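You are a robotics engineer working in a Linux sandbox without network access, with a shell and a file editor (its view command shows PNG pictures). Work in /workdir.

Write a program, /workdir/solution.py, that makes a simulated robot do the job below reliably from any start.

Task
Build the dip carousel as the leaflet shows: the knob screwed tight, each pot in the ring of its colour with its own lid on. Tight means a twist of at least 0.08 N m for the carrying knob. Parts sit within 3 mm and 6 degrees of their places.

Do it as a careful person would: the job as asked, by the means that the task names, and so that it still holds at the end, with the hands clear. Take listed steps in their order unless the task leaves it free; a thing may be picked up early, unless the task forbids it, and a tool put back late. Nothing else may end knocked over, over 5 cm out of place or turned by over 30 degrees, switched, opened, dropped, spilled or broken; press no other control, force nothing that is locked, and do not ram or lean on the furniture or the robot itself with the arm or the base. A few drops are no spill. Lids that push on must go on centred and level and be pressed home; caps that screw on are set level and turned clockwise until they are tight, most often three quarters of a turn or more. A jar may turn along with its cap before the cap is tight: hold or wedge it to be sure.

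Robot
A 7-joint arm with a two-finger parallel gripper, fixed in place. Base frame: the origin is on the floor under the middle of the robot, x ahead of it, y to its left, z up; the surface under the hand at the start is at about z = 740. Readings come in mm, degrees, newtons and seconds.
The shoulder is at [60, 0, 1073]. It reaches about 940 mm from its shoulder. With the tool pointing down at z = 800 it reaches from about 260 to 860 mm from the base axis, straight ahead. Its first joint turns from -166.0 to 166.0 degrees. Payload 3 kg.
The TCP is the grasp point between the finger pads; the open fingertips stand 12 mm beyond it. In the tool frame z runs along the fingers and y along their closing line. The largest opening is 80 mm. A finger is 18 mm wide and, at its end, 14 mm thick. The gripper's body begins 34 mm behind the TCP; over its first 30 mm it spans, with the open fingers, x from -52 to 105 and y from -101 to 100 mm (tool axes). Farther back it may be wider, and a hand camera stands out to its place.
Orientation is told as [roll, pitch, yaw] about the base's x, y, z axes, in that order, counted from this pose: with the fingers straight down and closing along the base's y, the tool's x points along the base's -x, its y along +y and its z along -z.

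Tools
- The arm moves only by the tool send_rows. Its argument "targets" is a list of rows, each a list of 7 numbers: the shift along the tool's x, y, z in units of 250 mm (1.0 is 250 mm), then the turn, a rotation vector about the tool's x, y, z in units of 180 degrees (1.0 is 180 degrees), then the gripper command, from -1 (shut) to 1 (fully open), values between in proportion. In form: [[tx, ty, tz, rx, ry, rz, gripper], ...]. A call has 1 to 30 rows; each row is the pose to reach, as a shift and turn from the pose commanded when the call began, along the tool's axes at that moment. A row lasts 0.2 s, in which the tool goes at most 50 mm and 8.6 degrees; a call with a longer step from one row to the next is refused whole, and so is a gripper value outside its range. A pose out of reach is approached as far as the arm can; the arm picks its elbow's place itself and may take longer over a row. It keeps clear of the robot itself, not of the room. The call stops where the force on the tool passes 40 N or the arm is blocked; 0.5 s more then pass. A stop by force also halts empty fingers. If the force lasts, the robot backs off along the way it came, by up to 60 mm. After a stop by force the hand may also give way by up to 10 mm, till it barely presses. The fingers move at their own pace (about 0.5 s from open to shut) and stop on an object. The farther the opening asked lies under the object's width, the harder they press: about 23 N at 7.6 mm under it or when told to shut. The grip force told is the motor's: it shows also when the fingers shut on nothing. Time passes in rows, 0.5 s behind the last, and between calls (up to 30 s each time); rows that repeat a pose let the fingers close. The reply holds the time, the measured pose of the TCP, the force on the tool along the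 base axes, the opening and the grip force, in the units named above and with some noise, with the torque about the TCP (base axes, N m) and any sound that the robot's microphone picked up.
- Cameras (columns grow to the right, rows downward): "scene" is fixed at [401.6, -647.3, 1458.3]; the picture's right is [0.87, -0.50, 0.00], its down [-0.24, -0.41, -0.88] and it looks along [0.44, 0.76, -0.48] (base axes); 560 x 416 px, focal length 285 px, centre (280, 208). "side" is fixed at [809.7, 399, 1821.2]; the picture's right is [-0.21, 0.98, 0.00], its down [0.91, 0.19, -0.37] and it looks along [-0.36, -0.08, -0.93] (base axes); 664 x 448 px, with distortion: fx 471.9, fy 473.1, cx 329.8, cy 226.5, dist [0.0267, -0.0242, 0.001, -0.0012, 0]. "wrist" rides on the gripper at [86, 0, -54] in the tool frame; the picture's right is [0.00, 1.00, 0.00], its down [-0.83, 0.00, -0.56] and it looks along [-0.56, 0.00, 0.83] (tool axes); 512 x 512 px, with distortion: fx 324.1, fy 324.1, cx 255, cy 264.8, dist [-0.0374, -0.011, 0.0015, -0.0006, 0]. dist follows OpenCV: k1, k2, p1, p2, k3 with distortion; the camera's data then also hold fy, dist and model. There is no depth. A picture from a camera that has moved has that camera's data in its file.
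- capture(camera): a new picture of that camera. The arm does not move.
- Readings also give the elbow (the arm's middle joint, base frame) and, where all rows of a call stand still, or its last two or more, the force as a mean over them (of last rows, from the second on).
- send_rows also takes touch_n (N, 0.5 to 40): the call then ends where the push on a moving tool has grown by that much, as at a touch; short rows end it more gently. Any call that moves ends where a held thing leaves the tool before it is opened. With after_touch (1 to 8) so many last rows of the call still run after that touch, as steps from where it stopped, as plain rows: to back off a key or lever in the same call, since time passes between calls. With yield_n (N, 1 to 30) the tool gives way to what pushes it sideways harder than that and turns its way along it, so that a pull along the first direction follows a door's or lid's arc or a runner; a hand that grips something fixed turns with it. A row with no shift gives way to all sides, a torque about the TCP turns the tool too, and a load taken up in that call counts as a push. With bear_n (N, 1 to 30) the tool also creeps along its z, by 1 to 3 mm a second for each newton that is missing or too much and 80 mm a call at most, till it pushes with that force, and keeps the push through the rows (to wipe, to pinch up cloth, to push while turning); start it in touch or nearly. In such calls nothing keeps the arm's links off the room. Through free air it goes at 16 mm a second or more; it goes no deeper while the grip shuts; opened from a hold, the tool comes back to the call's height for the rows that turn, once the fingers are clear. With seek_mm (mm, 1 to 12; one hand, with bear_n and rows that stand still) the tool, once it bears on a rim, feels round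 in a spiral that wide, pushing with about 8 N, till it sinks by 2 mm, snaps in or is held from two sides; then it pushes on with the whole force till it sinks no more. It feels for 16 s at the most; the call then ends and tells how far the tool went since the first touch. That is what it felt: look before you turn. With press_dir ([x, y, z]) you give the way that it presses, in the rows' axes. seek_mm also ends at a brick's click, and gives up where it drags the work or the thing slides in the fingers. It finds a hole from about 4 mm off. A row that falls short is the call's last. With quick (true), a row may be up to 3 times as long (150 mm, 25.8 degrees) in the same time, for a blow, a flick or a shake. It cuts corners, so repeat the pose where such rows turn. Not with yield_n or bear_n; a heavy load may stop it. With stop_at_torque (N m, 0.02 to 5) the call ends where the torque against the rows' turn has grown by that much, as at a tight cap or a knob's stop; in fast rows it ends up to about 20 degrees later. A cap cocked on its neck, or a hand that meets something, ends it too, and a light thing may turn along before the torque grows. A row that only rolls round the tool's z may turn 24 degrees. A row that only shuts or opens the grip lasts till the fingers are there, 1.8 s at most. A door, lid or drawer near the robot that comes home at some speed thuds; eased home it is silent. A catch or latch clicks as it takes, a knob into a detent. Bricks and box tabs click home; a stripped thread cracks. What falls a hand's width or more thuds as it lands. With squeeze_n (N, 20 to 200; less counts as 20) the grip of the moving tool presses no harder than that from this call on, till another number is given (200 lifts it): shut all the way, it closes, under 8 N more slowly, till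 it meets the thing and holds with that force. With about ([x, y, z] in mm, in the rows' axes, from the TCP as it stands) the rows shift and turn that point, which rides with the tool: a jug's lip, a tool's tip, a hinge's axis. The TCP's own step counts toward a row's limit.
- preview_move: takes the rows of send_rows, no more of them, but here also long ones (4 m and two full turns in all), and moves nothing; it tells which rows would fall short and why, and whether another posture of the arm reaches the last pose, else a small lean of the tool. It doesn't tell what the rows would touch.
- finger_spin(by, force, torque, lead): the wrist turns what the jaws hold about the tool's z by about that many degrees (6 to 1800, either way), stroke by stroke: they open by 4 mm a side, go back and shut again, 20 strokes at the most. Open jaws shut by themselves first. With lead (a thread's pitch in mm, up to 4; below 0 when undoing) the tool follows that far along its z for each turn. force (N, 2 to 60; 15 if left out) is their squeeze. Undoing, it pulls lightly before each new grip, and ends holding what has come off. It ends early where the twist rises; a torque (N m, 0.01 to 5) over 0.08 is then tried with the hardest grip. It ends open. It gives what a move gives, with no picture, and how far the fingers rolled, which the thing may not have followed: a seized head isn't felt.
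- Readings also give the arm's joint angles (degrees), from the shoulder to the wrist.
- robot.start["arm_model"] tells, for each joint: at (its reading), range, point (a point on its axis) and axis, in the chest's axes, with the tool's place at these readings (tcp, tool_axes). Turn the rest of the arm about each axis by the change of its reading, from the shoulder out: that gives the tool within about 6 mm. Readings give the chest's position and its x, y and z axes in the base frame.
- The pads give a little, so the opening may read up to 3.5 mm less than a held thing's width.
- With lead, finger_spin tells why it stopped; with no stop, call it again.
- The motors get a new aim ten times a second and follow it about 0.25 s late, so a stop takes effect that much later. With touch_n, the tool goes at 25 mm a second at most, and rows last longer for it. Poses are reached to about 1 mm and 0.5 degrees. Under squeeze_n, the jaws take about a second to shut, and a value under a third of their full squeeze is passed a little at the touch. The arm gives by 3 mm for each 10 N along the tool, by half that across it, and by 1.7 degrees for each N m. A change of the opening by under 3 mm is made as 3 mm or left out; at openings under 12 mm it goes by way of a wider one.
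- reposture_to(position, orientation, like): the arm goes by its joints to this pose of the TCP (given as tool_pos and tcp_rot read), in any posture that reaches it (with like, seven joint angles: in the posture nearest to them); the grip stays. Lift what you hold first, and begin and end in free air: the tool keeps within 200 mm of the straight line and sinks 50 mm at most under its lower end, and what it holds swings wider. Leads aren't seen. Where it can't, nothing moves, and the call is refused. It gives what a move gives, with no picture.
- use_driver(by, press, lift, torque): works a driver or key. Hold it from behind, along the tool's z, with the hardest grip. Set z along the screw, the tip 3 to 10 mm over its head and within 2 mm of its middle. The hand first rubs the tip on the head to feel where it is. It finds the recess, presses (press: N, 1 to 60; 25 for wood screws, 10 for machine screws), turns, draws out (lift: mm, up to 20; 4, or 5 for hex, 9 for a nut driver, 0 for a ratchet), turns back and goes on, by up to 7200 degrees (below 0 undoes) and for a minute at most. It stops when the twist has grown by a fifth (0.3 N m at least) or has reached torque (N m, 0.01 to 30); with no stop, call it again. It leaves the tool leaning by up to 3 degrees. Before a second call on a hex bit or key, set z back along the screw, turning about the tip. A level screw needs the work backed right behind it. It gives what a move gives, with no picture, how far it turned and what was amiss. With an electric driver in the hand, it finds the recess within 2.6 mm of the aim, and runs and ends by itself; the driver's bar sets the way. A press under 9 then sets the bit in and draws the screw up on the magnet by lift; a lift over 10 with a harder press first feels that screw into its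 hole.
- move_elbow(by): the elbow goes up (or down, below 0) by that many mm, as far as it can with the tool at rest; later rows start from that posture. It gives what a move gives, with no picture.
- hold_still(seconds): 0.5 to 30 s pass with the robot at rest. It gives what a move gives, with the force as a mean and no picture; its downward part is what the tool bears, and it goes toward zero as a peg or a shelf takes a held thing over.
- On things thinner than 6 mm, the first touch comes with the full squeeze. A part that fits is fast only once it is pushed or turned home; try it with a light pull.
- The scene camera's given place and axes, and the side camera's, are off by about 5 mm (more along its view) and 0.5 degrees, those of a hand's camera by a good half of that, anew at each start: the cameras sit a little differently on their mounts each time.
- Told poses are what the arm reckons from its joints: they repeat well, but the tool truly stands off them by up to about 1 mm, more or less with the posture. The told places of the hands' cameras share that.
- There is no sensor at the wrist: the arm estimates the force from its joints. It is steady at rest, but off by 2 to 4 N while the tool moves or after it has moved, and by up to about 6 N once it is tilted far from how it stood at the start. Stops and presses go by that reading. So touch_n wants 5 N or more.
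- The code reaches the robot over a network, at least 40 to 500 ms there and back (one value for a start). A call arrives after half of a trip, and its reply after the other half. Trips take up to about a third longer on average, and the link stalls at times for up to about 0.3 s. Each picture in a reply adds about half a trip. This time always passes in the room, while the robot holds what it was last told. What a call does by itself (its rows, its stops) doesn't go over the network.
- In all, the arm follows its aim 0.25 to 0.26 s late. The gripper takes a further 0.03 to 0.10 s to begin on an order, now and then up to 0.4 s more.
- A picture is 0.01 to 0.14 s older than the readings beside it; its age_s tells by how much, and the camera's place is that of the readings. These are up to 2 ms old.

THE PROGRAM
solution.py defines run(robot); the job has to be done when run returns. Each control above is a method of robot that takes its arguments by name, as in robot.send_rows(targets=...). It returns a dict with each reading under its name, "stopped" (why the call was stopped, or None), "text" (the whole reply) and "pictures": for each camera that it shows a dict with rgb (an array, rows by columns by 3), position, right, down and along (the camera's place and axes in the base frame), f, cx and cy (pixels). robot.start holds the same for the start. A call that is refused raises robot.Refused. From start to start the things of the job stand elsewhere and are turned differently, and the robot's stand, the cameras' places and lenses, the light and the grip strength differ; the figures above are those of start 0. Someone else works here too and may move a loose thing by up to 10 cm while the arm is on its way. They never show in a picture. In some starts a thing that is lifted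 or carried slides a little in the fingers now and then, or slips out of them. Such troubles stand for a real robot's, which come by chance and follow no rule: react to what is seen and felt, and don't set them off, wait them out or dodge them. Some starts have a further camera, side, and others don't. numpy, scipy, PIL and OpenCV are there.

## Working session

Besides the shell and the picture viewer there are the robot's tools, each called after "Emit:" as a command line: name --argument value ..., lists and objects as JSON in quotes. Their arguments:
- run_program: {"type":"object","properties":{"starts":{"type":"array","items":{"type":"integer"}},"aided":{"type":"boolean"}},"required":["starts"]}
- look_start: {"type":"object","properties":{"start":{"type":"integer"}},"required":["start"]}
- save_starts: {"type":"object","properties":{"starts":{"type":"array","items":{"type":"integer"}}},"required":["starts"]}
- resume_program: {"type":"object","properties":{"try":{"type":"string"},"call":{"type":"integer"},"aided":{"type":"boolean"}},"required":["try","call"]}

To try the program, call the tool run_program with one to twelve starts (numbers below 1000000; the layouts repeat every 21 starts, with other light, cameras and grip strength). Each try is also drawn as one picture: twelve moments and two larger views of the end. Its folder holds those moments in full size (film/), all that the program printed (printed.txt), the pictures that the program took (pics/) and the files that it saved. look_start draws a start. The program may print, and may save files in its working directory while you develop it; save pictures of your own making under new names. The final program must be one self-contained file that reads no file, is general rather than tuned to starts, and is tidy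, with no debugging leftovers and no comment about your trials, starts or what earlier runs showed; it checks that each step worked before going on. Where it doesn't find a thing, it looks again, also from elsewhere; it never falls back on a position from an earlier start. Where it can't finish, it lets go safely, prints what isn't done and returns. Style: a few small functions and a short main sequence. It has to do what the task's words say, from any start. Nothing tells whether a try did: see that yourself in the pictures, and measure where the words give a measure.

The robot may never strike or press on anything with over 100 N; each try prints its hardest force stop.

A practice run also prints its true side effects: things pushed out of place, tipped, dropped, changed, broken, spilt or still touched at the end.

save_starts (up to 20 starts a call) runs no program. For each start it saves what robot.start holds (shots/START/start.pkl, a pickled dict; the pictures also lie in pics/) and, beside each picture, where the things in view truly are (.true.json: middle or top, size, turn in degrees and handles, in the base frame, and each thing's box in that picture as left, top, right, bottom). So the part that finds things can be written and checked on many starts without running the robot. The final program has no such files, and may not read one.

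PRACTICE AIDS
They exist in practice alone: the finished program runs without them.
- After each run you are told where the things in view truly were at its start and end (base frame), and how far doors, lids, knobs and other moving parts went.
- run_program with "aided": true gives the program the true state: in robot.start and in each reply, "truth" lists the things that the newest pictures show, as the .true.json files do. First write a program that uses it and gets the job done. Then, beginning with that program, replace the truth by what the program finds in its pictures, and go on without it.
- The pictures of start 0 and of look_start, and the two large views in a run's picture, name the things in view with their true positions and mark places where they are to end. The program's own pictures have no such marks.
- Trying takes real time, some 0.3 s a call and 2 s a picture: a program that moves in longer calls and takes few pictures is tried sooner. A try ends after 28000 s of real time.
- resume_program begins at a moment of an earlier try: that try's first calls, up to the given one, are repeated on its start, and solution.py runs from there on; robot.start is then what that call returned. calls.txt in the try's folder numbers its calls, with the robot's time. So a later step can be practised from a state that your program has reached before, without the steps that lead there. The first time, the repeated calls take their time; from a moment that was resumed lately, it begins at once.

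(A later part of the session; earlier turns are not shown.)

View /workdir/v/m0.png

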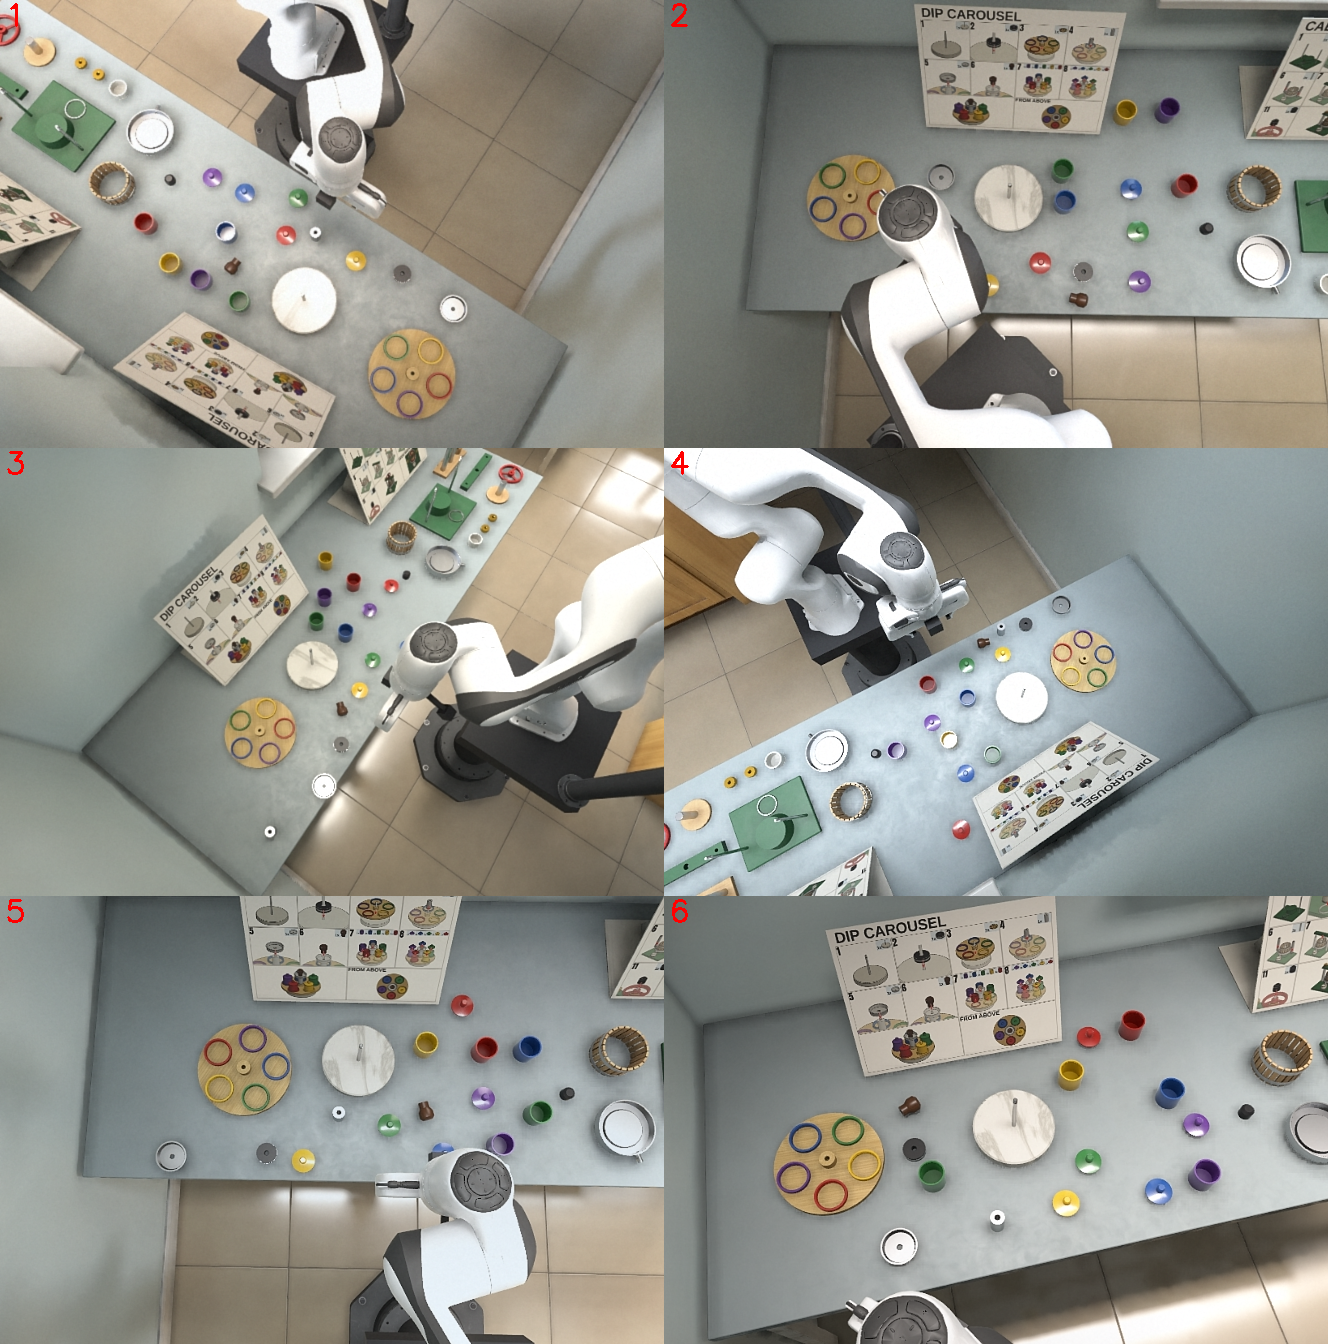

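View /workdir/v/m1.png

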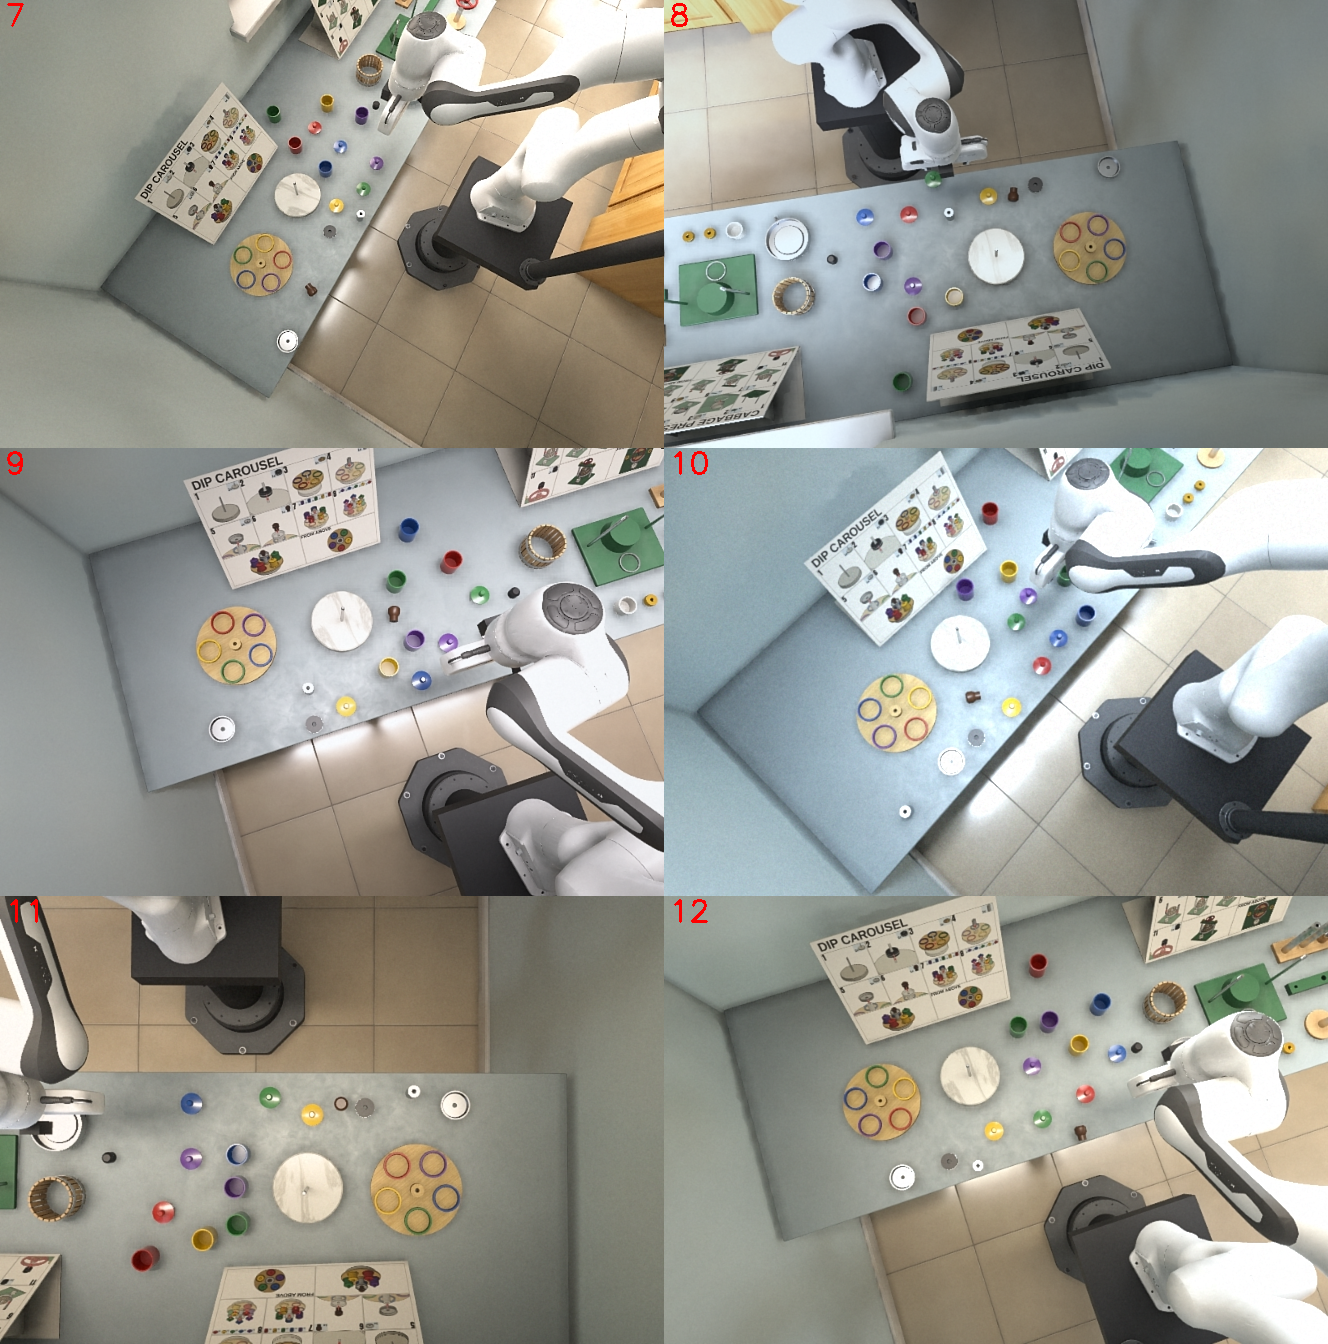

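```bash
cd /workdir; cat > common.py <<'E'
import pickle,json,glob,numpy as np
def truth(s):
    T={}
    for f in glob.glob(f'/workdir/shots/{s}/pics/*.true.json'):
        for t in json.load(open(f))['things']: T[t['name']]=t
    return T
def start(s): return pickle.load(open(f'/workdir/shots/{s}/start.pkl','rb'))
E
python3 - <<'E'
from common import *
from collections import defaultdict
S=defaultdict(set)
for s in range(40):
    T=truth(s)
    for n,t in T.items(): S[n].add((tuple(t['size']),t['tilt'],tuple(t['foot_top_z'])))
    g=lambda n:T.get(n,{}).get('centre',[0,0,0])[:2]
    y=lambda n:(T.get(n,{}).get('yaw'),T.get(n,{}).get('tilt'))
    print(s,'foot',g('marble carousel foot'),y('marble carousel foot')[0],'tt',g('carousel turntable'),'knob',g('carrying knob'),y('carrying knob'),max((round(np.hypot(t['centre'][0]-60,t['centre'][1])),n[:9]) for n,t in T.items()),min((round(np.hypot(t['centre'][0]-60,t['centre'][1])),n[:9]) for n,t in T.items()))
for n,v in S.items(): print(n,v)
E
```

```text
0 foot [600.0, 290.0] -90.0 tt [638.0, 666.0] knob [424.0, 337.0] (152.0, 90) (882, 'carousel ') (350, 'green pot')
1 foot [600.0, 390.0] -90.0 tt [602.0, 700.0] knob [628.0, 195.0] (175.0, 90) (885, 'carousel ') (405, 'green pot')
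2 foot [396.0, 382.0] -45.0 tt [134.0, 642.0] knob [345.0, 105.0] (122.0, 90) (805, 'purple di') (304, 'carrying ')
3 foot [650.0, 290.0] -90.0 tt [652.0, 545.0] knob [496.0, 354.0] (-38.0, 90) (836, 'spacer tu') (384, 'blue pot ')
4 foot [600.0, 390.0] -90.0 tt [590.0, 625.0] knob [385.0, 374.0] (74.0, 90) (819, 'carousel ') (398, 'red dip p')
5 foot [750.0, 240.0] -90.0 tt [729.0, 492.0] knob [640.0, 92.0] (16.0, 90) (830, 'carousel ') (491, 'blue pot ')
6 foot [0, 0] None tt [219.0, 786.0] knob [395.0, 722.0] (159.0, 90) (858, 'red dip p') (488, 'yellow po')
7 foot [0, 0] None tt [628.0, 605.0] knob [442.0, 594.0] (-22.0, 90) (848, 'garnish d') (420, 'purple po')
8 foot [650.0, 340.0] -90.0 tt [666.0, 608.0] knob [479.0, 418.0] (167.0, 90) (885, 'green dip') (386, 'green pot')
9 foot [700.0, 290.0] -90.0 tt [726.0, 571.0] knob [676.0, 153.0] (158.0, 90) (877, 'carousel ') (452, 'blue pot ')
10 foot [0, 0] None tt [648.0, 538.0] knob [525.0, 376.0] (-126.0, 90) (800, 'red dip p') (387, 'blue dip ')
11 foot [0, 0] None tt [654.0, 538.0] knob [460.0, 365.0] (-90.0, 0) (801, 'carousel ') (400, 'blue pot ')
12 foot [0, 0] None tt [658.0, 588.0] knob [411.0, 106.0] (173.0, 90) (839, 'carousel ') (367, 'carrying ')
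13 foot [700.0, 290.0] -90.0 tt [681.0, 553.0] knob [604.0, 137.0] (-21.0, 90) (835, 'garnish d') (464, 'green pot')
14 foot [0, 0] None tt [740.0, 475.0] knob [513.0, 513.0] (157.0, 90) (863, 'green dip') (508, 'blue dip ')
15 foot [600.0, 240.0] -90.0 tt [592.0, 618.0] knob [401.0, 496.0] (19.0, 90) (815, 'carousel ') (409, 'purple po')
16 foot [0, 0] None tt [702.0, 585.0] knob [576.0, 354.0] (179.0, 90) (892, 'green dip') (427, 'blue pot ')
17 foot [600.0, 290.0] -90.0 tt [590.0, 525.0] knob [400.0, 137.0] (-39.0, 90) (857, 'spacer tu') (367, 'carrying ')
18 foot [700.0, 290.0] -90.0 tt [705.0, 537.0] knob [535.0, 586.0] (-85.0, 90) (839, 'carousel ') (475, 'purple po')
19 foot [550.0, 190.0] -90.0 tt [541.0, 438.0] knob [327.0, 227.0] (-33.0, 90) (765, 'garnish d') (283, 'green dip')
20 foot [600.0, 290.0] -90.0 tt [607.0, 580.0] knob [644.0, 419.0] (-110.0, 90) (810, 'garnish d') (355, 'purple po')
21 foot [600.0, 290.0] -90.0 tt [638.0, 666.0] knob [424.0, 337.0] (152.0, 90) (882, 'carousel ') (350, 'green pot')
22 foot [600.0, 390.0] -90.0 tt [602.0, 700.0] knob [628.0, 195.0] (175.0, 90) (885, 'carousel ') (405, 'green pot')
23 foot [396.0, 382.0] -45.0 tt [134.0, 642.0] knob [345.0, 105.0] (122.0, 90) (805, 'purple di') (304, 'carrying ')
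24 foot [650.0, 290.0] -90.0 tt [652.0, 546.0] knob [495.0, 354.0] (-38.0, 90) (836, 'spacer tu') (384, 'blue pot ')
25 foot [600.0, 390.0] -90.0 tt [590.0, 625.0] knob [385.0, 374.0] (74.0, 90) (819, 'carousel ') (398, 'red dip p')
26 foot [0, 0] None tt [729.0, 492.0] knob [640.0, 92.0] (16.0, 90) (830, 'carousel ') (491, 'blue pot ')
27 foot [0, 0] None tt [219.0, 786.0] knob [395.0, 722.0] (159.0, 90) (858, 'red dip p') (488, 'yellow po')
28 foot [0, 0] None tt [628.0, 605.0] knob [442.0, 594.0] (-22.0, 90) (848, 'garnish d') (420, 'purple po')
29 foot [650.0, 340.0] -90.0 tt [666.0, 608.0] knob [479.0, 418.0] (167.0, 90) (885, 'green dip') (386, 'green pot')
30 foot [0, 0] None tt [725.0, 571.0] knob [676.0, 154.0] (158.0, 90) (877, 'carousel ') (452, 'blue pot ')
31 foot [650.0, 290.0] -90.0 tt [648.0, 537.0] knob [525.0, 376.0] (-126.0, 90) (800, 'red dip p') (387, 'blue dip ')
32 foot [0, 0] None tt [654.0, 538.0] knob [460.0, 365.0] (-90.0, 0) (801, 'carousel ') (400, 'blue pot ')
33 foot [0, 0] None tt [659.0, 588.0] knob [411.0, 105.0] (173.0, 90) (839, 'carousel ') (366, 'carrying ')
34 foot [0, 0] None tt [681.0, 553.0] knob [604.0, 137.0] (-21.0, 90) (835, 'garnish d') (464, 'green pot')
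35 foot [0, 0] None tt [740.0, 475.0] knob [513.0, 513.0] (157.0, 90) (863, 'green dip') (508, 'blue dip ')
36 foot [600.0, 240.0] -90.0 tt [592.0, 618.0] knob [401.0, 496.0] (19.0, 90) (815, 'carousel ') (409, 'purple po')
37 foot [0, 0] None tt [702.0, 585.0] knob [576.0, 354.0] (179.0, 90) (892, 'green dip') (427, 'blue pot ')
38 foot [0, 0] None tt [590.0, 525.0] knob [400.0, 137.0] (-39.0, 90) (857, 'spacer tu') (367, 'carrying ')
39 foot [0, 0] None tt [704.0, 537.0] knob [535.0, 586.0] (-85.0, 90) (839, 'carousel ') (475, 'purple po')
bearing ring {((44.0, 44.0, 14.0), 0, (740.0, 754.0))}
carousel turntable {((208.0, 208.0, 26.0), 0, (740.0, 766.0))}
spacer tube {((26.0, 25.0, 50.0), 0, (740.0, 790.0))}
garnish dish {((66.0, 66.0, 14.0), 0, (740.0, 754.0))}
red dip pot {((48.0, 48.0, 44.0), 0, (740.0, 784.0))}
red pot lid {((50.0, 50.0, 30.0), 0, (740.0, 770.0))}
yellow dip pot {((48.0, 48.0, 44.0), 0, (740.0, 784.0))}
yellow pot lid {((50.0, 50.0, 30.0), 0, (740.0, 770.0))}
green dip pot {((48.0, 48.0, 44.0), 0, (740.0, 784.0))}
green pot lid {((50.0, 50.0, 30.0), 0, (740.0, 770.0))}
blue dip pot {((48.0, 48.0, 44.0), 0, (740.0, 784.0))}
blue pot lid {((50.0, 50.0, 30.0), 0, (740.0, 770.0))}
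purple dip pot {((48.0, 48.0, 44.0), 0, (740.0, 784.0))}
purple pot lid {((50.0, 50.0, 30.0), 0, (740.0, 770.0))}
carrying knob {((32.0, 32.0, 39.0), 90, (740.0, 772.0)), ((32.0, 32.0, 39.0), 0, (740.0, 779.0))}
marble carousel foot {((160.0, 160.0, 132.0), 0, (740.0, 872.0))}
wheel knob {((26.0, 25.0, 23.0), 0, (740.0, 763.0))}
juice pan {((120.0, 139.0, 30.0), 0, (740.0, 770.0))}
```

```bash
cd /workdir; mkdir -p exp; cat > exp/lib.py <<'E'
import pickle, time
import numpy as np, cv2
from scipy.spatial.transform import Rotation as Rot
R0=np.diag([-1.,1,-1])
def rot(axis,deg): return Rot.from_euler(axis,deg,degrees=True).as_matrix()
def ori(yaw,tilt=0):
    "tilt>0: camera up"
    return rot('z',yaw)@rot('y',tilt)@R0
class Arm:
    def __init__(s,robot):
        s.r=robot; s.take(robot.start); s.g=s.last['width']/40-1; s.n=0; s.shots=[]
    def take(s,rep):
        s.last=rep; s.p=np.array(rep['tool_pos'],float); s.R=rot('xyz',rep['tcp_rot'])@R0
        return rep
    def say(s,tag=''):
        l=s.last
        print(tag,'t',l['time'],'p',l['tool_pos'],'r',l['tcp_rot'],'F',l['contact_force'],'T',l['ft_torque'],'w',l['width'],'ff',l['finger_force'],'q',l['joint angles'],'stop',l['stopped'],list(l.get('pictures',{})))
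    def move(s,p=None,R=None,w=None,step=35,turn=7,hold=0,**kw):
        p=s.p if p is None else np.array(p,float); R=s.R if R is None else R
        if w is not None: s.g=w/40-1
        while True:
            d=s.R.T@(p-s.p); rv=Rot.from_matrix(s.R.T@R).as_rotvec(degrees=True)
            n=max(1,int(np.ceil(max(np.linalg.norm(d)/step,np.linalg.norm(rv)/turn))))
            m=min(n,30-hold)
            rows=[[*(d*k/n/250),*(rv*k/n/180),s.g] for k in range(1,m+1)]
            rows+= [rows[-1]]*hold
            s.take(s.r.send_rows(targets=[[float(x) for x in r] for r in rows],**kw))
            if m==n or s.last['stopped']: return s.last
    def shot(s,cam='wrist',tag=''):
        rep=s.take(s.r.capture(camera=cam))
        d=dict(rep['pictures'][cam]); d.update(tag=tag,p=s.p,R=s.R,cam=cam,truth=rep.get('truth'),width=rep['width'],q=rep['joint angles'])
        s.shots.append(d); return d
    def dump(s,name='shots.pkl'): pickle.dump(s.shots,open(name,'wb'))
def cam_pose(target,dist,yaw,tilt):
    R=ori(yaw,tilt); along=R@np.array([-0.56,0,0.83]); c=np.array(target)-dist*along
    return c-R@np.array([86,0,-54.]),R
E
cat > exp/e1.py <<'E'
def run(robot):
    a=Arm(robot)
    print([k for k in robot.start]); print(type(robot.start.get('truth')), str(robot.start.get('truth'))[:600])
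    t=time.time()
    a.move([560,290,1050],ori(0)); a.say(); print(a.last['text'],time.time()-t)
    a.shot(); print(a.last['text'],time.time()-t)
    for y in (200,290,380):
        a.move([680,y,1020],ori(0,20)); a.say(); a.shot()
    for y in (200,290,380):
        a.move([720,y,990],ori(0,10)); a.say(); a.shot()
    a.move([560,290,1100],ori(0)); a.say()
    print(robot.preview_move(targets=[[-1.4,0,1.2,0,0,0,1]])['text'])
    a.move([600,300,1400],ori(0,-60)); a.say(); a.shot('side')
    a.move([600,300,1450],ori(0,-90)); a.say(); a.shot('side')
    a.move([600,300,1450],ori(0,-90)@rot('z',90)); a.say(); a.shot('side')
    a.move([740,380,1500],ori(20,-90)@rot('z',90)); a.say(); a.shot('side')
    a.move([740,380,1500],ori(20,-90)@rot('z',0)); a.say(); a.shot('side')
    a.dump()
E
cat exp/lib.py exp/e1.py > solution.py
```

```text
(no output)
```

Emit:
run_program --starts '[0]' --aided true

```text
start 0: the program crashed; ended at 2 s after 2 calls; force stops 0; side effects: none; picture: runs/003_start0/film.png
truly, at the start (base frame, mm): bearing ring middle [461.0, 718.0, 747.0], turned 106.0 degrees; carousel turntable middle [638.0, 666.0, 753.0], turned 82.0 degrees; spacer tube middle [627.0, 436.0, 765.0], turned 101.0 degrees; garnish dish middle [438.0, 562.0, 747.0], turned 57.0 degrees; red dip pot middle [782.0, -21.0, 762.0], turned 76.0 degrees; red pot lid middle [480.0, 118.0, 755.0], turned 78.0 degrees; yellow dip pot middle [522.0, -61.0, 762.0], turned 58.0 degrees; yellow pot lid middle [647.0, 49.0, 755.0], turned 150.0 degrees; green dip pot middle [595.0, 154.0, 762.0], turned 167.0 degrees; green pot lid middle [391.0, 113.0, 755.0], turned 72.0 degrees; blue dip pot middle [413.0, -38.0, 762.0], turned 48.0 degrees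; blue pot lid middle [512.0, 439.0, 755.0], turned -18.0 degrees; purple dip pot middle [595.0, -133.0, 762.0], turned 91.0 degrees; purple pot lid middle [604.0, -39.0, 755.0], turned -94.0 degrees; carrying knob middle [424.0, 337.0, 756.0], turned 152.0 degrees; marble carousel foot middle [600.0, 290.0, 806.0], turned -90.0 degrees
truly, at the end (base frame, mm): bearing ring middle [461.0, 718.0, 747.0], turned 106.0 degrees; carousel turntable middle [638.0, 666.0, 753.0], turned 82.0 degrees; spacer tube middle [627.0, 436.0, 765.0], turned 101.0 degrees; garnish dish middle [438.0, 562.0, 747.0], turned 57.0 degrees; red dip pot middle [782.0, -21.0, 762.0], turned 76.0 degrees; red pot lid middle [480.0, 118.0, 755.0], turned 78.0 degrees; yellow dip pot middle [522.0, -61.0, 762.0], turned 58.0 degrees; yellow pot lid middle [647.0, 49.0, 755.0], turned 150.0 degrees; green dip pot middle [595.0, 154.0, 762.0], turned 167.0 degrees; green pot lid middle [391.0, 113.0, 755.0], turned 72.0 degrees; blue dip pot middle [413.0, -38.0, 762.0], turned 48.0 degrees; blue pot lid middle [512.0, 439.0, 755.0], turned -18.0 degrees; purple dip pot middle [595.0, -133.0, 762.0], turned 91.0 degrees; purple pot lid middle [604.0, -39.0, 755.0], turned -94.0 degrees; carrying knob middle [424.0, 337.0, 756.0], turned 152.0 degrees; marble carousel foot middle [600.0, 290.0, 806.0], turned -90.0 degrees
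['stopped', 'text', 'time', 'tool_pos', 'tcp_rot', 'contact_force', 'ft_torque', 'width', 'finger_force', 'joint angles', 'elbow', 'chest position', 'chest axes', 'truth', 'pictures', 'arm_model']
<class 'list'> [{'name': 'bearing ring', 'centre': [461.0, 718.0, 747.0], 'size': [44.0, 44.0, 14.0], 'yaw': 106.0, 'tilt': 0, 'foot_top_z': [740.0, 754.0]}, {'name': 'carousel turntable', 'centre': [638.0, 666.0, 753.0], 'size': [208.0, 208.0, 26.0], 'yaw': 82.0, 'tilt': 0, 'foot_top_z': [740.0, 766.0]}, {'name': 'spacer tube', 'centre': [627.0, 436.0, 765.0], 'size': [26.0, 25.0, 50.0], 'yaw': 101.0, 'tilt': 0, 'foot_top_z': [740.0, 790.0]}, {'name': 'garnish dish', 'centre': [438.0, 562.0, 747.0], 'size': [66.0, 66.0, 14.0], 'yaw': 57.0, 'tilt': 0, 'foot_top_z': [740.0, 754.0]}, {'name': 'red dip pot', 'c
 t 1.8 p [559.9, 289.4, 1050.3] r [0.1, 0.2, -0.1] F [-2.3, 0.0, 1.1] T [-0.24, -0.32, -0.06] w 80.0 ff 0.1 q [36.5, 6.3, -6.7, 113.7, 1.0, 60.2, 29.4] stop None []
time: 1.8
tool_pos: [559.9, 289.4, 1050.3]
tcp_rot: [0.1, 0.2, -0.1]
contact_force: [-2.3, 0.0, 1.1]
ft_torque: [-0.24, -0.32, -0.06]
width: 80.0
finger_force: 0.1
joint angles: [36.5, 6.3, -6.7, 113.7, 1.0, 60.2, 29.4]
elbow: [159.0, 61.0, 1378.0]
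joints allow a turn about the tool's z of: [90.0, -240.0]
chest position: [0.1, 0.1, 1072.7]
chest axes: [[1.0, 0.0, 0.0], [0.0, 1.0, 0.0], [0.0, 0.0, 1.0]] 0.5144307613372803
Traceback (most recent call last):
  File "solution.py", line 42, in run
    a.shot(); print(a.last['text'],time.time()-t)
    ~~~~~~^^
  File "solution.py", line 30, in shot
    rep=s.take(s.r.capture(camera=cam))
  File "solution.py", line 13, in take
    s.last=rep; s.p=np.array(rep['tool_pos'],float); s.R=rot('xyz',rep['tcp_rot'])@R0
                             ~~~^^^^^^^^^^^^
KeyError: 'tool_pos'
```

```bash
cd /workdir; sed -i 's/rep=s.take(s.r.capture(camera=cam))/rep=s.r.capture(camera=cam); s.cap=rep/; s/width=rep\[.width.\],q=rep\[.joint angles.\]/width=s.last["width"],q=s.last["joint angles"]/' exp/lib.py; sed -i "s/a.shot(); print(a.last\['text'\],time.time()-t)/a.shot(); print(a.cap['text'],list(a.cap),time.time()-t)/; /print(\[k for k/d" exp/e1.py; cat exp/lib.py exp/e1.py > solution.py
```

```text
(no output)
```

Emit:
run_program --starts '[0]' --aided true

```text
start 0: the program ran to its end; ended at 31 s after 26 calls; force stops 0; side effects: none; picture: runs/004_start0/film.png
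truly, at the start (base frame, mm): bearing ring middle [461.0, 718.0, 747.0], turned 106.0 degrees; carousel turntable middle [638.0, 666.0, 753.0], turned 82.0 degrees; spacer tube middle [627.0, 436.0, 765.0], turned 101.0 degrees; garnish dish middle [438.0, 562.0, 747.0], turned 57.0 degrees; red dip pot middle [782.0, -21.0, 762.0], turned 76.0 degrees; red pot lid middle [480.0, 118.0, 755.0], turned 78.0 degrees; yellow dip pot middle [522.0, -61.0, 762.0], turned 58.0 degrees; yellow pot lid middle [647.0, 49.0, 755.0], turned 150.0 degrees; green dip pot middle [595.0, 154.0, 762.0], turned 167.0 degrees; green pot lid middle [391.0, 113.0, 755.0], turned 72.0 degrees; blue dip pot middle [413.0, -38.0, 762.0], turned 48.0 degrees; blue pot lid middle [512.0, 439.0, 755.0], turned -18.0 degrees; purple dip pot middle [595.0, -133.0, 762.0], turned 91.0 degrees; purple pot lid middle [604.0, -39.0, 755.0], turned -94.0 degrees; carrying knob middle [424.0, 337.0, 756.0], turned 152.0 degrees; marble carousel foot middle [600.0, 290.0, 806.0], turned -90.0 degrees
truly, at the end (base frame, mm): bearing ring middle [461.0, 718.0, 747.0], turned 106.0 degrees; carousel turntable middle [638.0, 666.0, 753.0], turned 82.0 degrees; spacer tube middle [627.0, 436.0, 765.0], turned 101.0 degrees; garnish dish middle [438.0, 562.0, 747.0], turned 57.0 degrees; red dip pot middle [782.0, -21.0, 762.0], turned 76.0 degrees; red pot lid middle [480.0, 118.0, 755.0], turned 78.0 degrees; yellow dip pot middle [522.0, -61.0, 762.0], turned 58.0 degrees; yellow pot lid middle [647.0, 49.0, 755.0], turned 150.0 degrees; green dip pot middle [595.0, 154.0, 762.0], turned 167.0 degrees; green pot lid middle [391.0, 113.0, 755.0], turned 72.0 degrees; blue dip pot middle [413.0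, -38.0, 762.0], turned 48.0 degrees; blue pot lid middle [512.0, 439.0, 755.0], turned -18.0 degrees; purple dip pot middle [595.0, -133.0, 762.0], turned 91.0 degrees; purple pot lid middle [604.0, -39.0, 755.0], turned -94.0 degrees; carrying knob middle [424.0, 337.0, 756.0], turned 152.0 degrees

joint angles: [36.5, 6.3, -6.7, 113.7, 1.0, 60.2, 29.4]
elbow: [159.0, 61.9, 1377.9]
joints allow a turn about the tool's z of: [90.0, -240.0]
chest position: [0.1, 0.1, 1072.7]
chest axes: [[1.0, 0.0, 0.0], [0.0, 1.0, 0.0], [0.0, 0.0, 1.0]] 0.5006999969482422
taken ['stopped', 'text', 'taken', 'truth', 'pictures'] 1.1166164875030518
 t 3.7 p [679.9, 200.1, 1020.3] r [0.1, 20.1, 0.0] F [-2.6, -0.5, 0.6] T [0.02, -0.25, -0.11] w 80.0 ff 0.0 q [22.8, 34.6, -9.5, 74.1, 10.3, 91.3, 12.5] stop None []
 t 5.1 p [680.2, 289.8, 1019.6] r [-0.2, 20.0, -0.1] F [-1.9, 0.1, 0.0] T [-0.15, -0.14, -0.25] w 80.0 ff 0.1 q [26.7, 42.4, -6.6, 61.1, 11.5, 95.5, 20.3] stop None []
 t 6.6 p [679.6, 374.0, 1020.2] r [-0.1, 19.4, -0.1] F [-2.2, 0.3, 0.2] T [0.05, -0.17, -0.08] w 80.0 ff 0.1 q [28.7, 61.5, -1.8, 27.4, 10.9, 108.3, 29.5] stop None []
 t 8.7 p [719.8, 199.9, 988.8] r [0.4, 10.1, 0.5] F [-1.6, 0.2, 1.4] T [-0.03, -0.35, -0.15] w 80.0 ff 0.1 q [20.0, 35.8, -5.4, 77.3, 6.3, 76.8, 12.9] stop None []
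 t 10.2 p [720.4, 289.8, 989.8] r [-0.3, 10.2, -0.3] F [-2.9, -1.3, -0.6] T [-0.01, -0.4, 0.06] w 80.0 ff 0.1 q [24.9, 43.6, -3.5, 64.0, 6.1, 82.1, 21.0] stop None []
 t 11.6 p [720.1, 380.0, 991.3] r [-0.2, 9.9, -0.2] F [-0.6, -1.4, 0.1] T [0.08, -0.17, -0.08] w 80.0 ff 0.1 q [29.1, 62.6, -1.5, 30.2, 5.9, 96.0, 28.7] stop None []
 t 14.1 p [560.2, 289.2, 1097.8] r [0.4, 0.3, -0.1] F [-1.2, -1.0, -0.6] T [0.08, -0.3, -0.1] w 80.0 ff 0.1 q [32.7, 4.1, -2.9, 109.5, 0.8, 66.5, 29.6] stop None []
would fall short: row 1 (row 1: the arm is stretched; short by 127.0 mm and 0.0 degrees; no clear posture reaches the last pose from here)
 t 16.8 p [599.1, 300.4, 1401.5] r [0.3, -60.0, -0.1] F [-3.4, -3.5, 2.6] T [0.24, -0.1, 0.4] w 80.0 ff 0.0 q [27.9, -11.7, 5.3, 104.6, -44.5, 41.2, 55.6] stop None []
 t 18.7 p [599.6, 300.9, 1450.2] r [-174.2, -89.7, 174.3] F [-2.6, -2.6, 0.0] T [-0.08, -0.23, 0.08] w 80.0 ff 0.0 q [22.9, -13.6, 8.1, 106.7, -94.3, 30.8, 97.0] stop None []
 t 24.8 p [600.8, 298.9, 1449.3] r [89.6, 0.0, -90.1] F [-3.6, -3.5, 0.5] T [0.05, -0.15, 0.47] w 80.0 ff 0.1 q [-58.3, -49.3, 67.8, 113.2, 35.4, 0.8, 99.2] stop None []
 t 26.8 p [738.8, 381.1, 1500.1] r [90.3, -0.3, -70.0] F [-1.3, -2.2, 1.6] T [-0.11, 0.05, 0.16] w 80.0 ff 0.1 q [-112.2, -28.5, 128.0, 70.1, 26.1, 1.1, 85.7] stop None []
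 t 30.3 p [740.5, 380.3, 1501.1] r [-68.8, -89.6, 88.7] F [-2.6, -3.4, 0.8] T [-0.06, -0.25, 0.14] w 80.0 ff 0.1 q [-124.3, -23.2, 142.0, 70.8, -11.2, 0.8, 24.9] stop None []
```

```bash
cd /workdir; ls runs/004_start0 runs/004_start0/*/ | head -60; python3 -c "
import pickle,cv2,numpy as np
S=pickle.load(open('runs/004_start0/shots.pkl','rb'))
im=[s['rgb'][:,:,::-1] for s in S]
cv2.imwrite('v/a.png',cv2.resize(im[0][200:512,60:452],None,fx=3,fy=3,interpolation=cv2.INTER_CUBIC))
cv2.imwrite('v/b.png',np.vstack([np.hstack(im[8:10]),np.hstack(im[10:12])]))
"
```

```text
runs/004_start0:
calls.txt
film
film.png
pics
printed.txt
shots.pkl
solution.py

runs/004_start0/film/:
00_0s.png
01_5s.png
02_5s.png
03_10s.png
04_10s.png
05_17s.png
06_17s.png
07_25s.png
08_25s.png
09_30s.png
10_30s.png
11_31s.png

runs/004_start0/pics/:
000_scene.json
000_scene.png
000_side.json
000_side.png
000_wrist.json
000_wrist.png
002_wrist.json
002_wrist.png
004_wrist.json
004_wrist.png
007_wrist.json
007_wrist.png
009_wrist.json
009_wrist.png
011_wrist.json
011_wrist.png
014_wrist.json
014_wrist.png
016_wrist.json
016_wrist.png
021_side.json
021_side.png
023_side.json
023_side.png
026_side.json
026_side.png
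028_side.json
028_side.png
031_side.json
031_side.png
```

View /workdir/v/a.png

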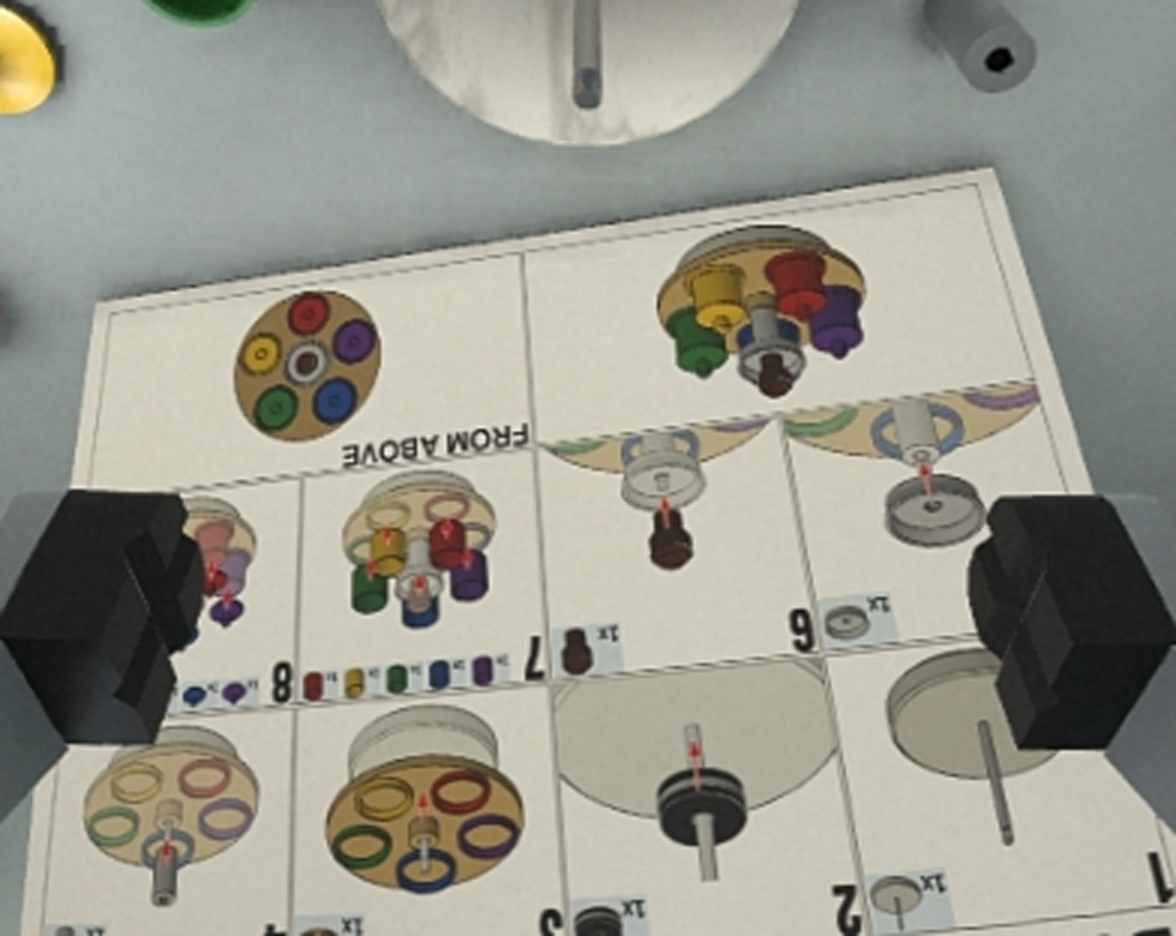

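View /workdir/v/b.png

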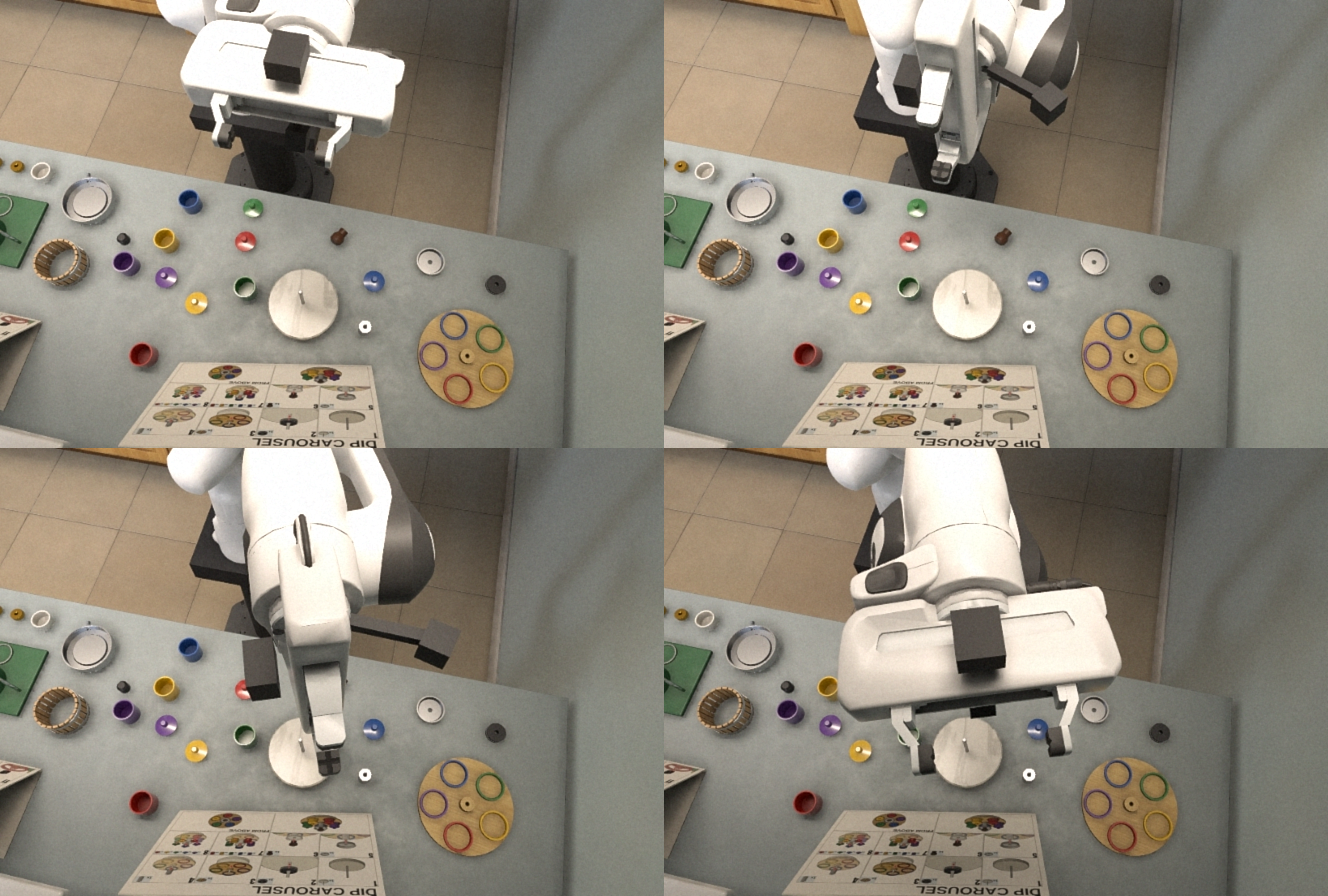

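```bash
cd /workdir; cat >> common.py <<'E'
import cv2
def proj(c,P):
    P=np.asarray(P,float); d=P-c['position']; x=d@c['right']; y=d@c['down']; z=d@c['along']
    x=x/z;y=y/z; k=c.get('dist',np.zeros(5)); r2=x*x+y*y; g=1+k[0]*r2+k[1]*r2*r2
    xd=x*g+2*k[2]*x*y+k[3]*(r2+2*x*x); yd=y*g+k[2]*(r2+2*y*y)+2*k[3]*x*y
    return np.stack([c['f']*xd+c['cx'],c.get('fy',c['f'])*yd+c['cy']],-1)
def plane(c,o,u,v,ur,vr,s):
    a=np.arange(ur[0],ur[1],1/s); b=np.arange(vr[0],vr[1],1/s)
    P=o+a[None,:,None]*np.asarray(u)+b[:,None,None]*np.asarray(v)
    m=proj(c,P).astype(np.float32)
    return cv2.remap(np.ascontiguousarray(c['rgb'][:,:,::-1]),m[...,0],m[...,1],cv2.INTER_CUBIC)
def grid(im,ur,vr,s,step=20):
    for a in range(int(np.ceil(ur[0]/step))*step,int(ur[1]),step):
        x=int((a-ur[0])*s); cv2.line(im,(x,0),(x,im.shape[0]),(0,255,255) if a==0 else (255,0,255),1); cv2.putText(im,str(a),(x+2,10),0,.35,(0,0,255),1)
    for a in range(int(np.ceil(vr[0]/step))*step,int(vr[1]),step):
        x=int((a-vr[0])*s); cv2.line(im,(0,x),(im.shape[1],x),(0,255,255) if a==0 else (255,0,255),1); cv2.putText(im,str(a),(0,x+10),0,.35,(0,0,255),1)
    return im
E
python3 -c "
from common import *
S=pickle.load(open('runs/004_start0/shots.pkl','rb'))
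c=S[10]; print(c['R'].T@(c['position']-c['p'])); a=grid(plane(c,c['p'],c['R'][:,0],c['R'][:,2],(-80,120),(-160,30),3),(-80,120),(-160,30),3)
c=S[11]; print(c['R'].T@(c['position']-c['p'])); b=grid(plane(c,c['p'],c['R'][:,1],c['R'][:,2],(-120,120),(-160,30),3),(-120,120),(-160,30),3)
cv2.imwrite('v/a.png',np.hstack([a,b]))
"
```

```text
[ -9.1098964  320.67140356  74.42641147]
[-320.23367568   -8.05480265   70.62473445]
```

View /workdir/v/a.png

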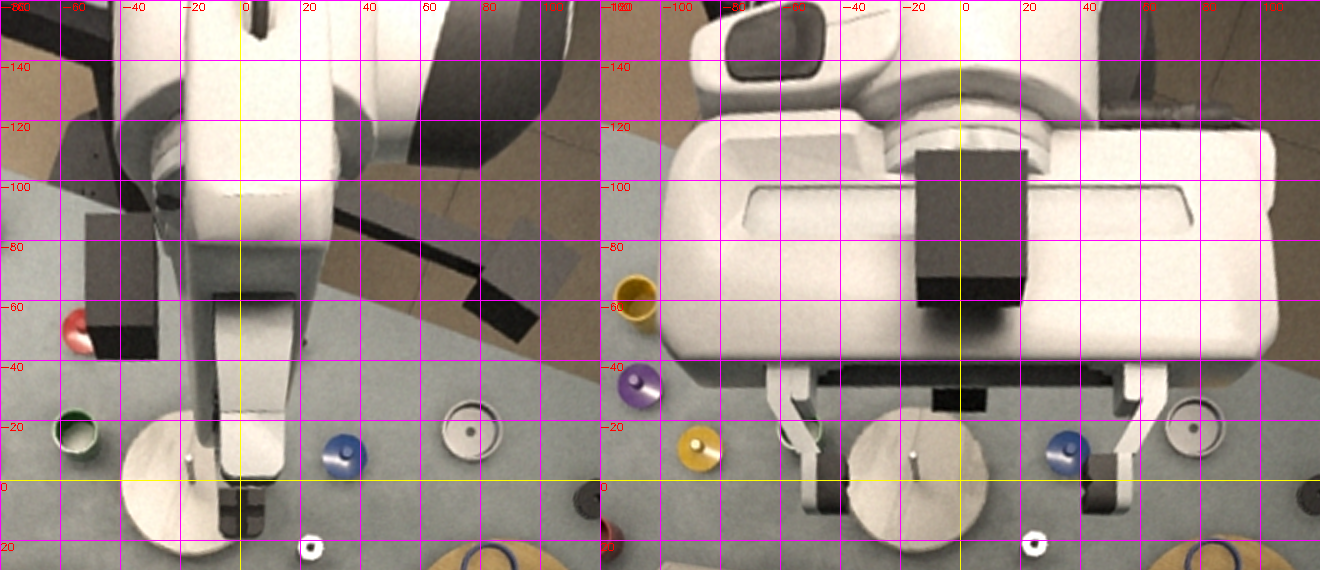

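View /workdir/runs/004_start0/film.png

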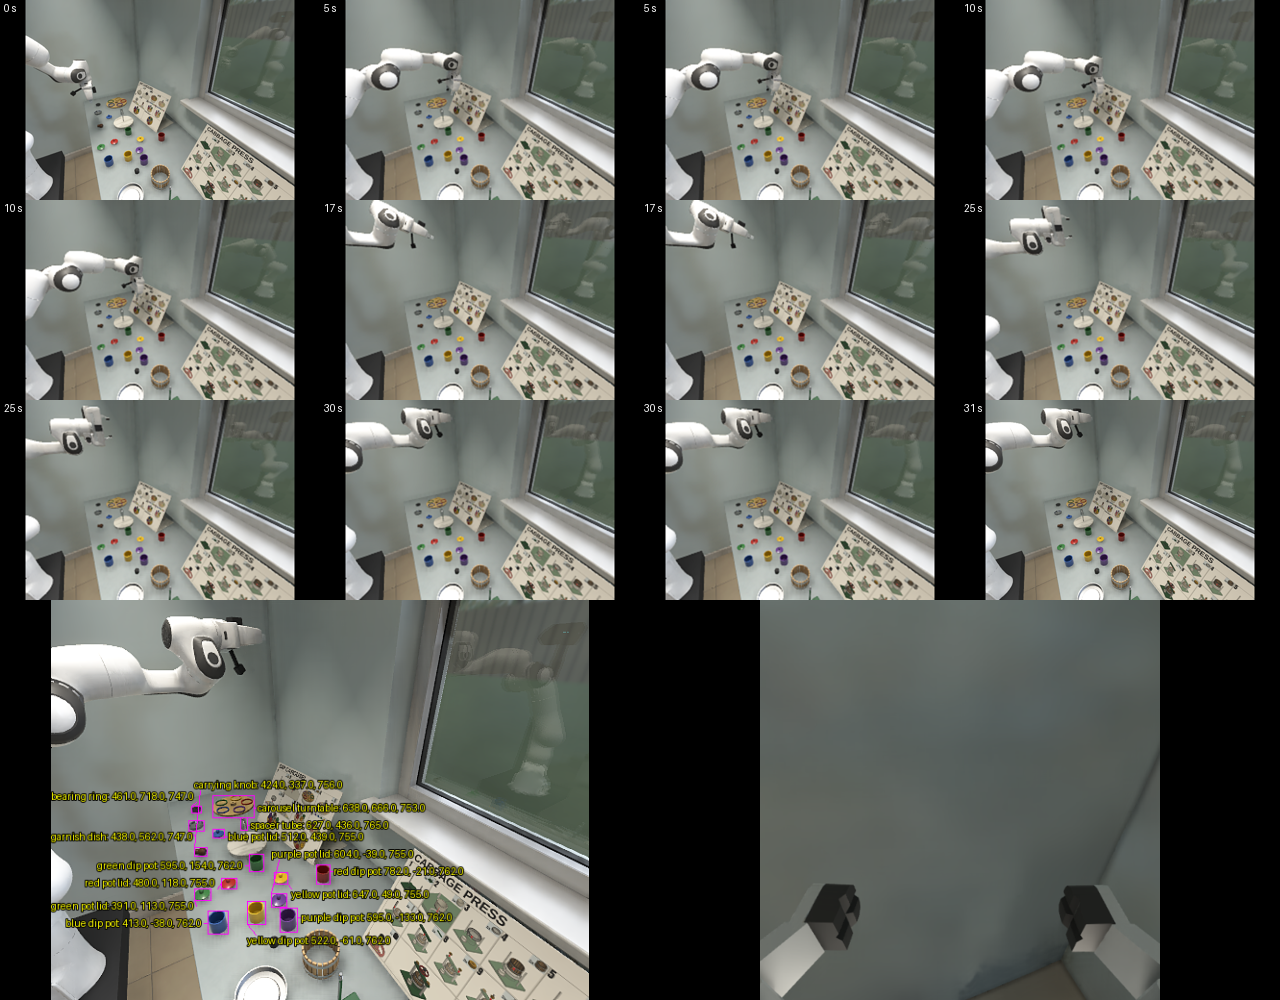

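```bash
cd /workdir; cat > exp/e2.py <<'E'
def run(robot):
    a=Arm(robot)
    T={t['name']:np.array(t['centre']) for t in robot.start['truth']}
    for name,d,yaws in [('marble carousel foot',260,(0,50)),('green dip pot',150,(0,50)),('red pot lid',130,(-30,30)),('carrying knob',130,(62,0,-28)),('spacer tube',140,(10,60)),('garnish dish',140,(20,80)),('bearing ring',130,(30,80)),('carousel turntable',230,(30,70))]:
        for i,yaw in enumerate(yaws):
            for tilt in ((-15,30) if i==0 else (5,)):
                c=T[name].copy()
                dd=d+(60 if tilt<0 else 0)
                if name=='carousel turntable' and tilt>0: c[:2]-=[70,70]
                if name=='bearing ring' and tilt>20: tilt=12
                p,R=cam_pose(c,dd,yaw,tilt)
                if np.hypot(*(p[:2]-[600,290]))<130: p[2]=max(p[2],900)
                p[2]=max(p[2],815)
                a.move([a.p[0],a.p[1],max(a.p[2],930)]); a.move([p[0],p[1],max(p[2],930)],R); a.move(p,R,hold=2)
                a.shot(tag=name); print(name,np.round(a.p-p,1),a.last['stopped'])
    a.dump()
E
cat exp/lib.py exp/e2.py > solution.py
```

```text
(no output)
```

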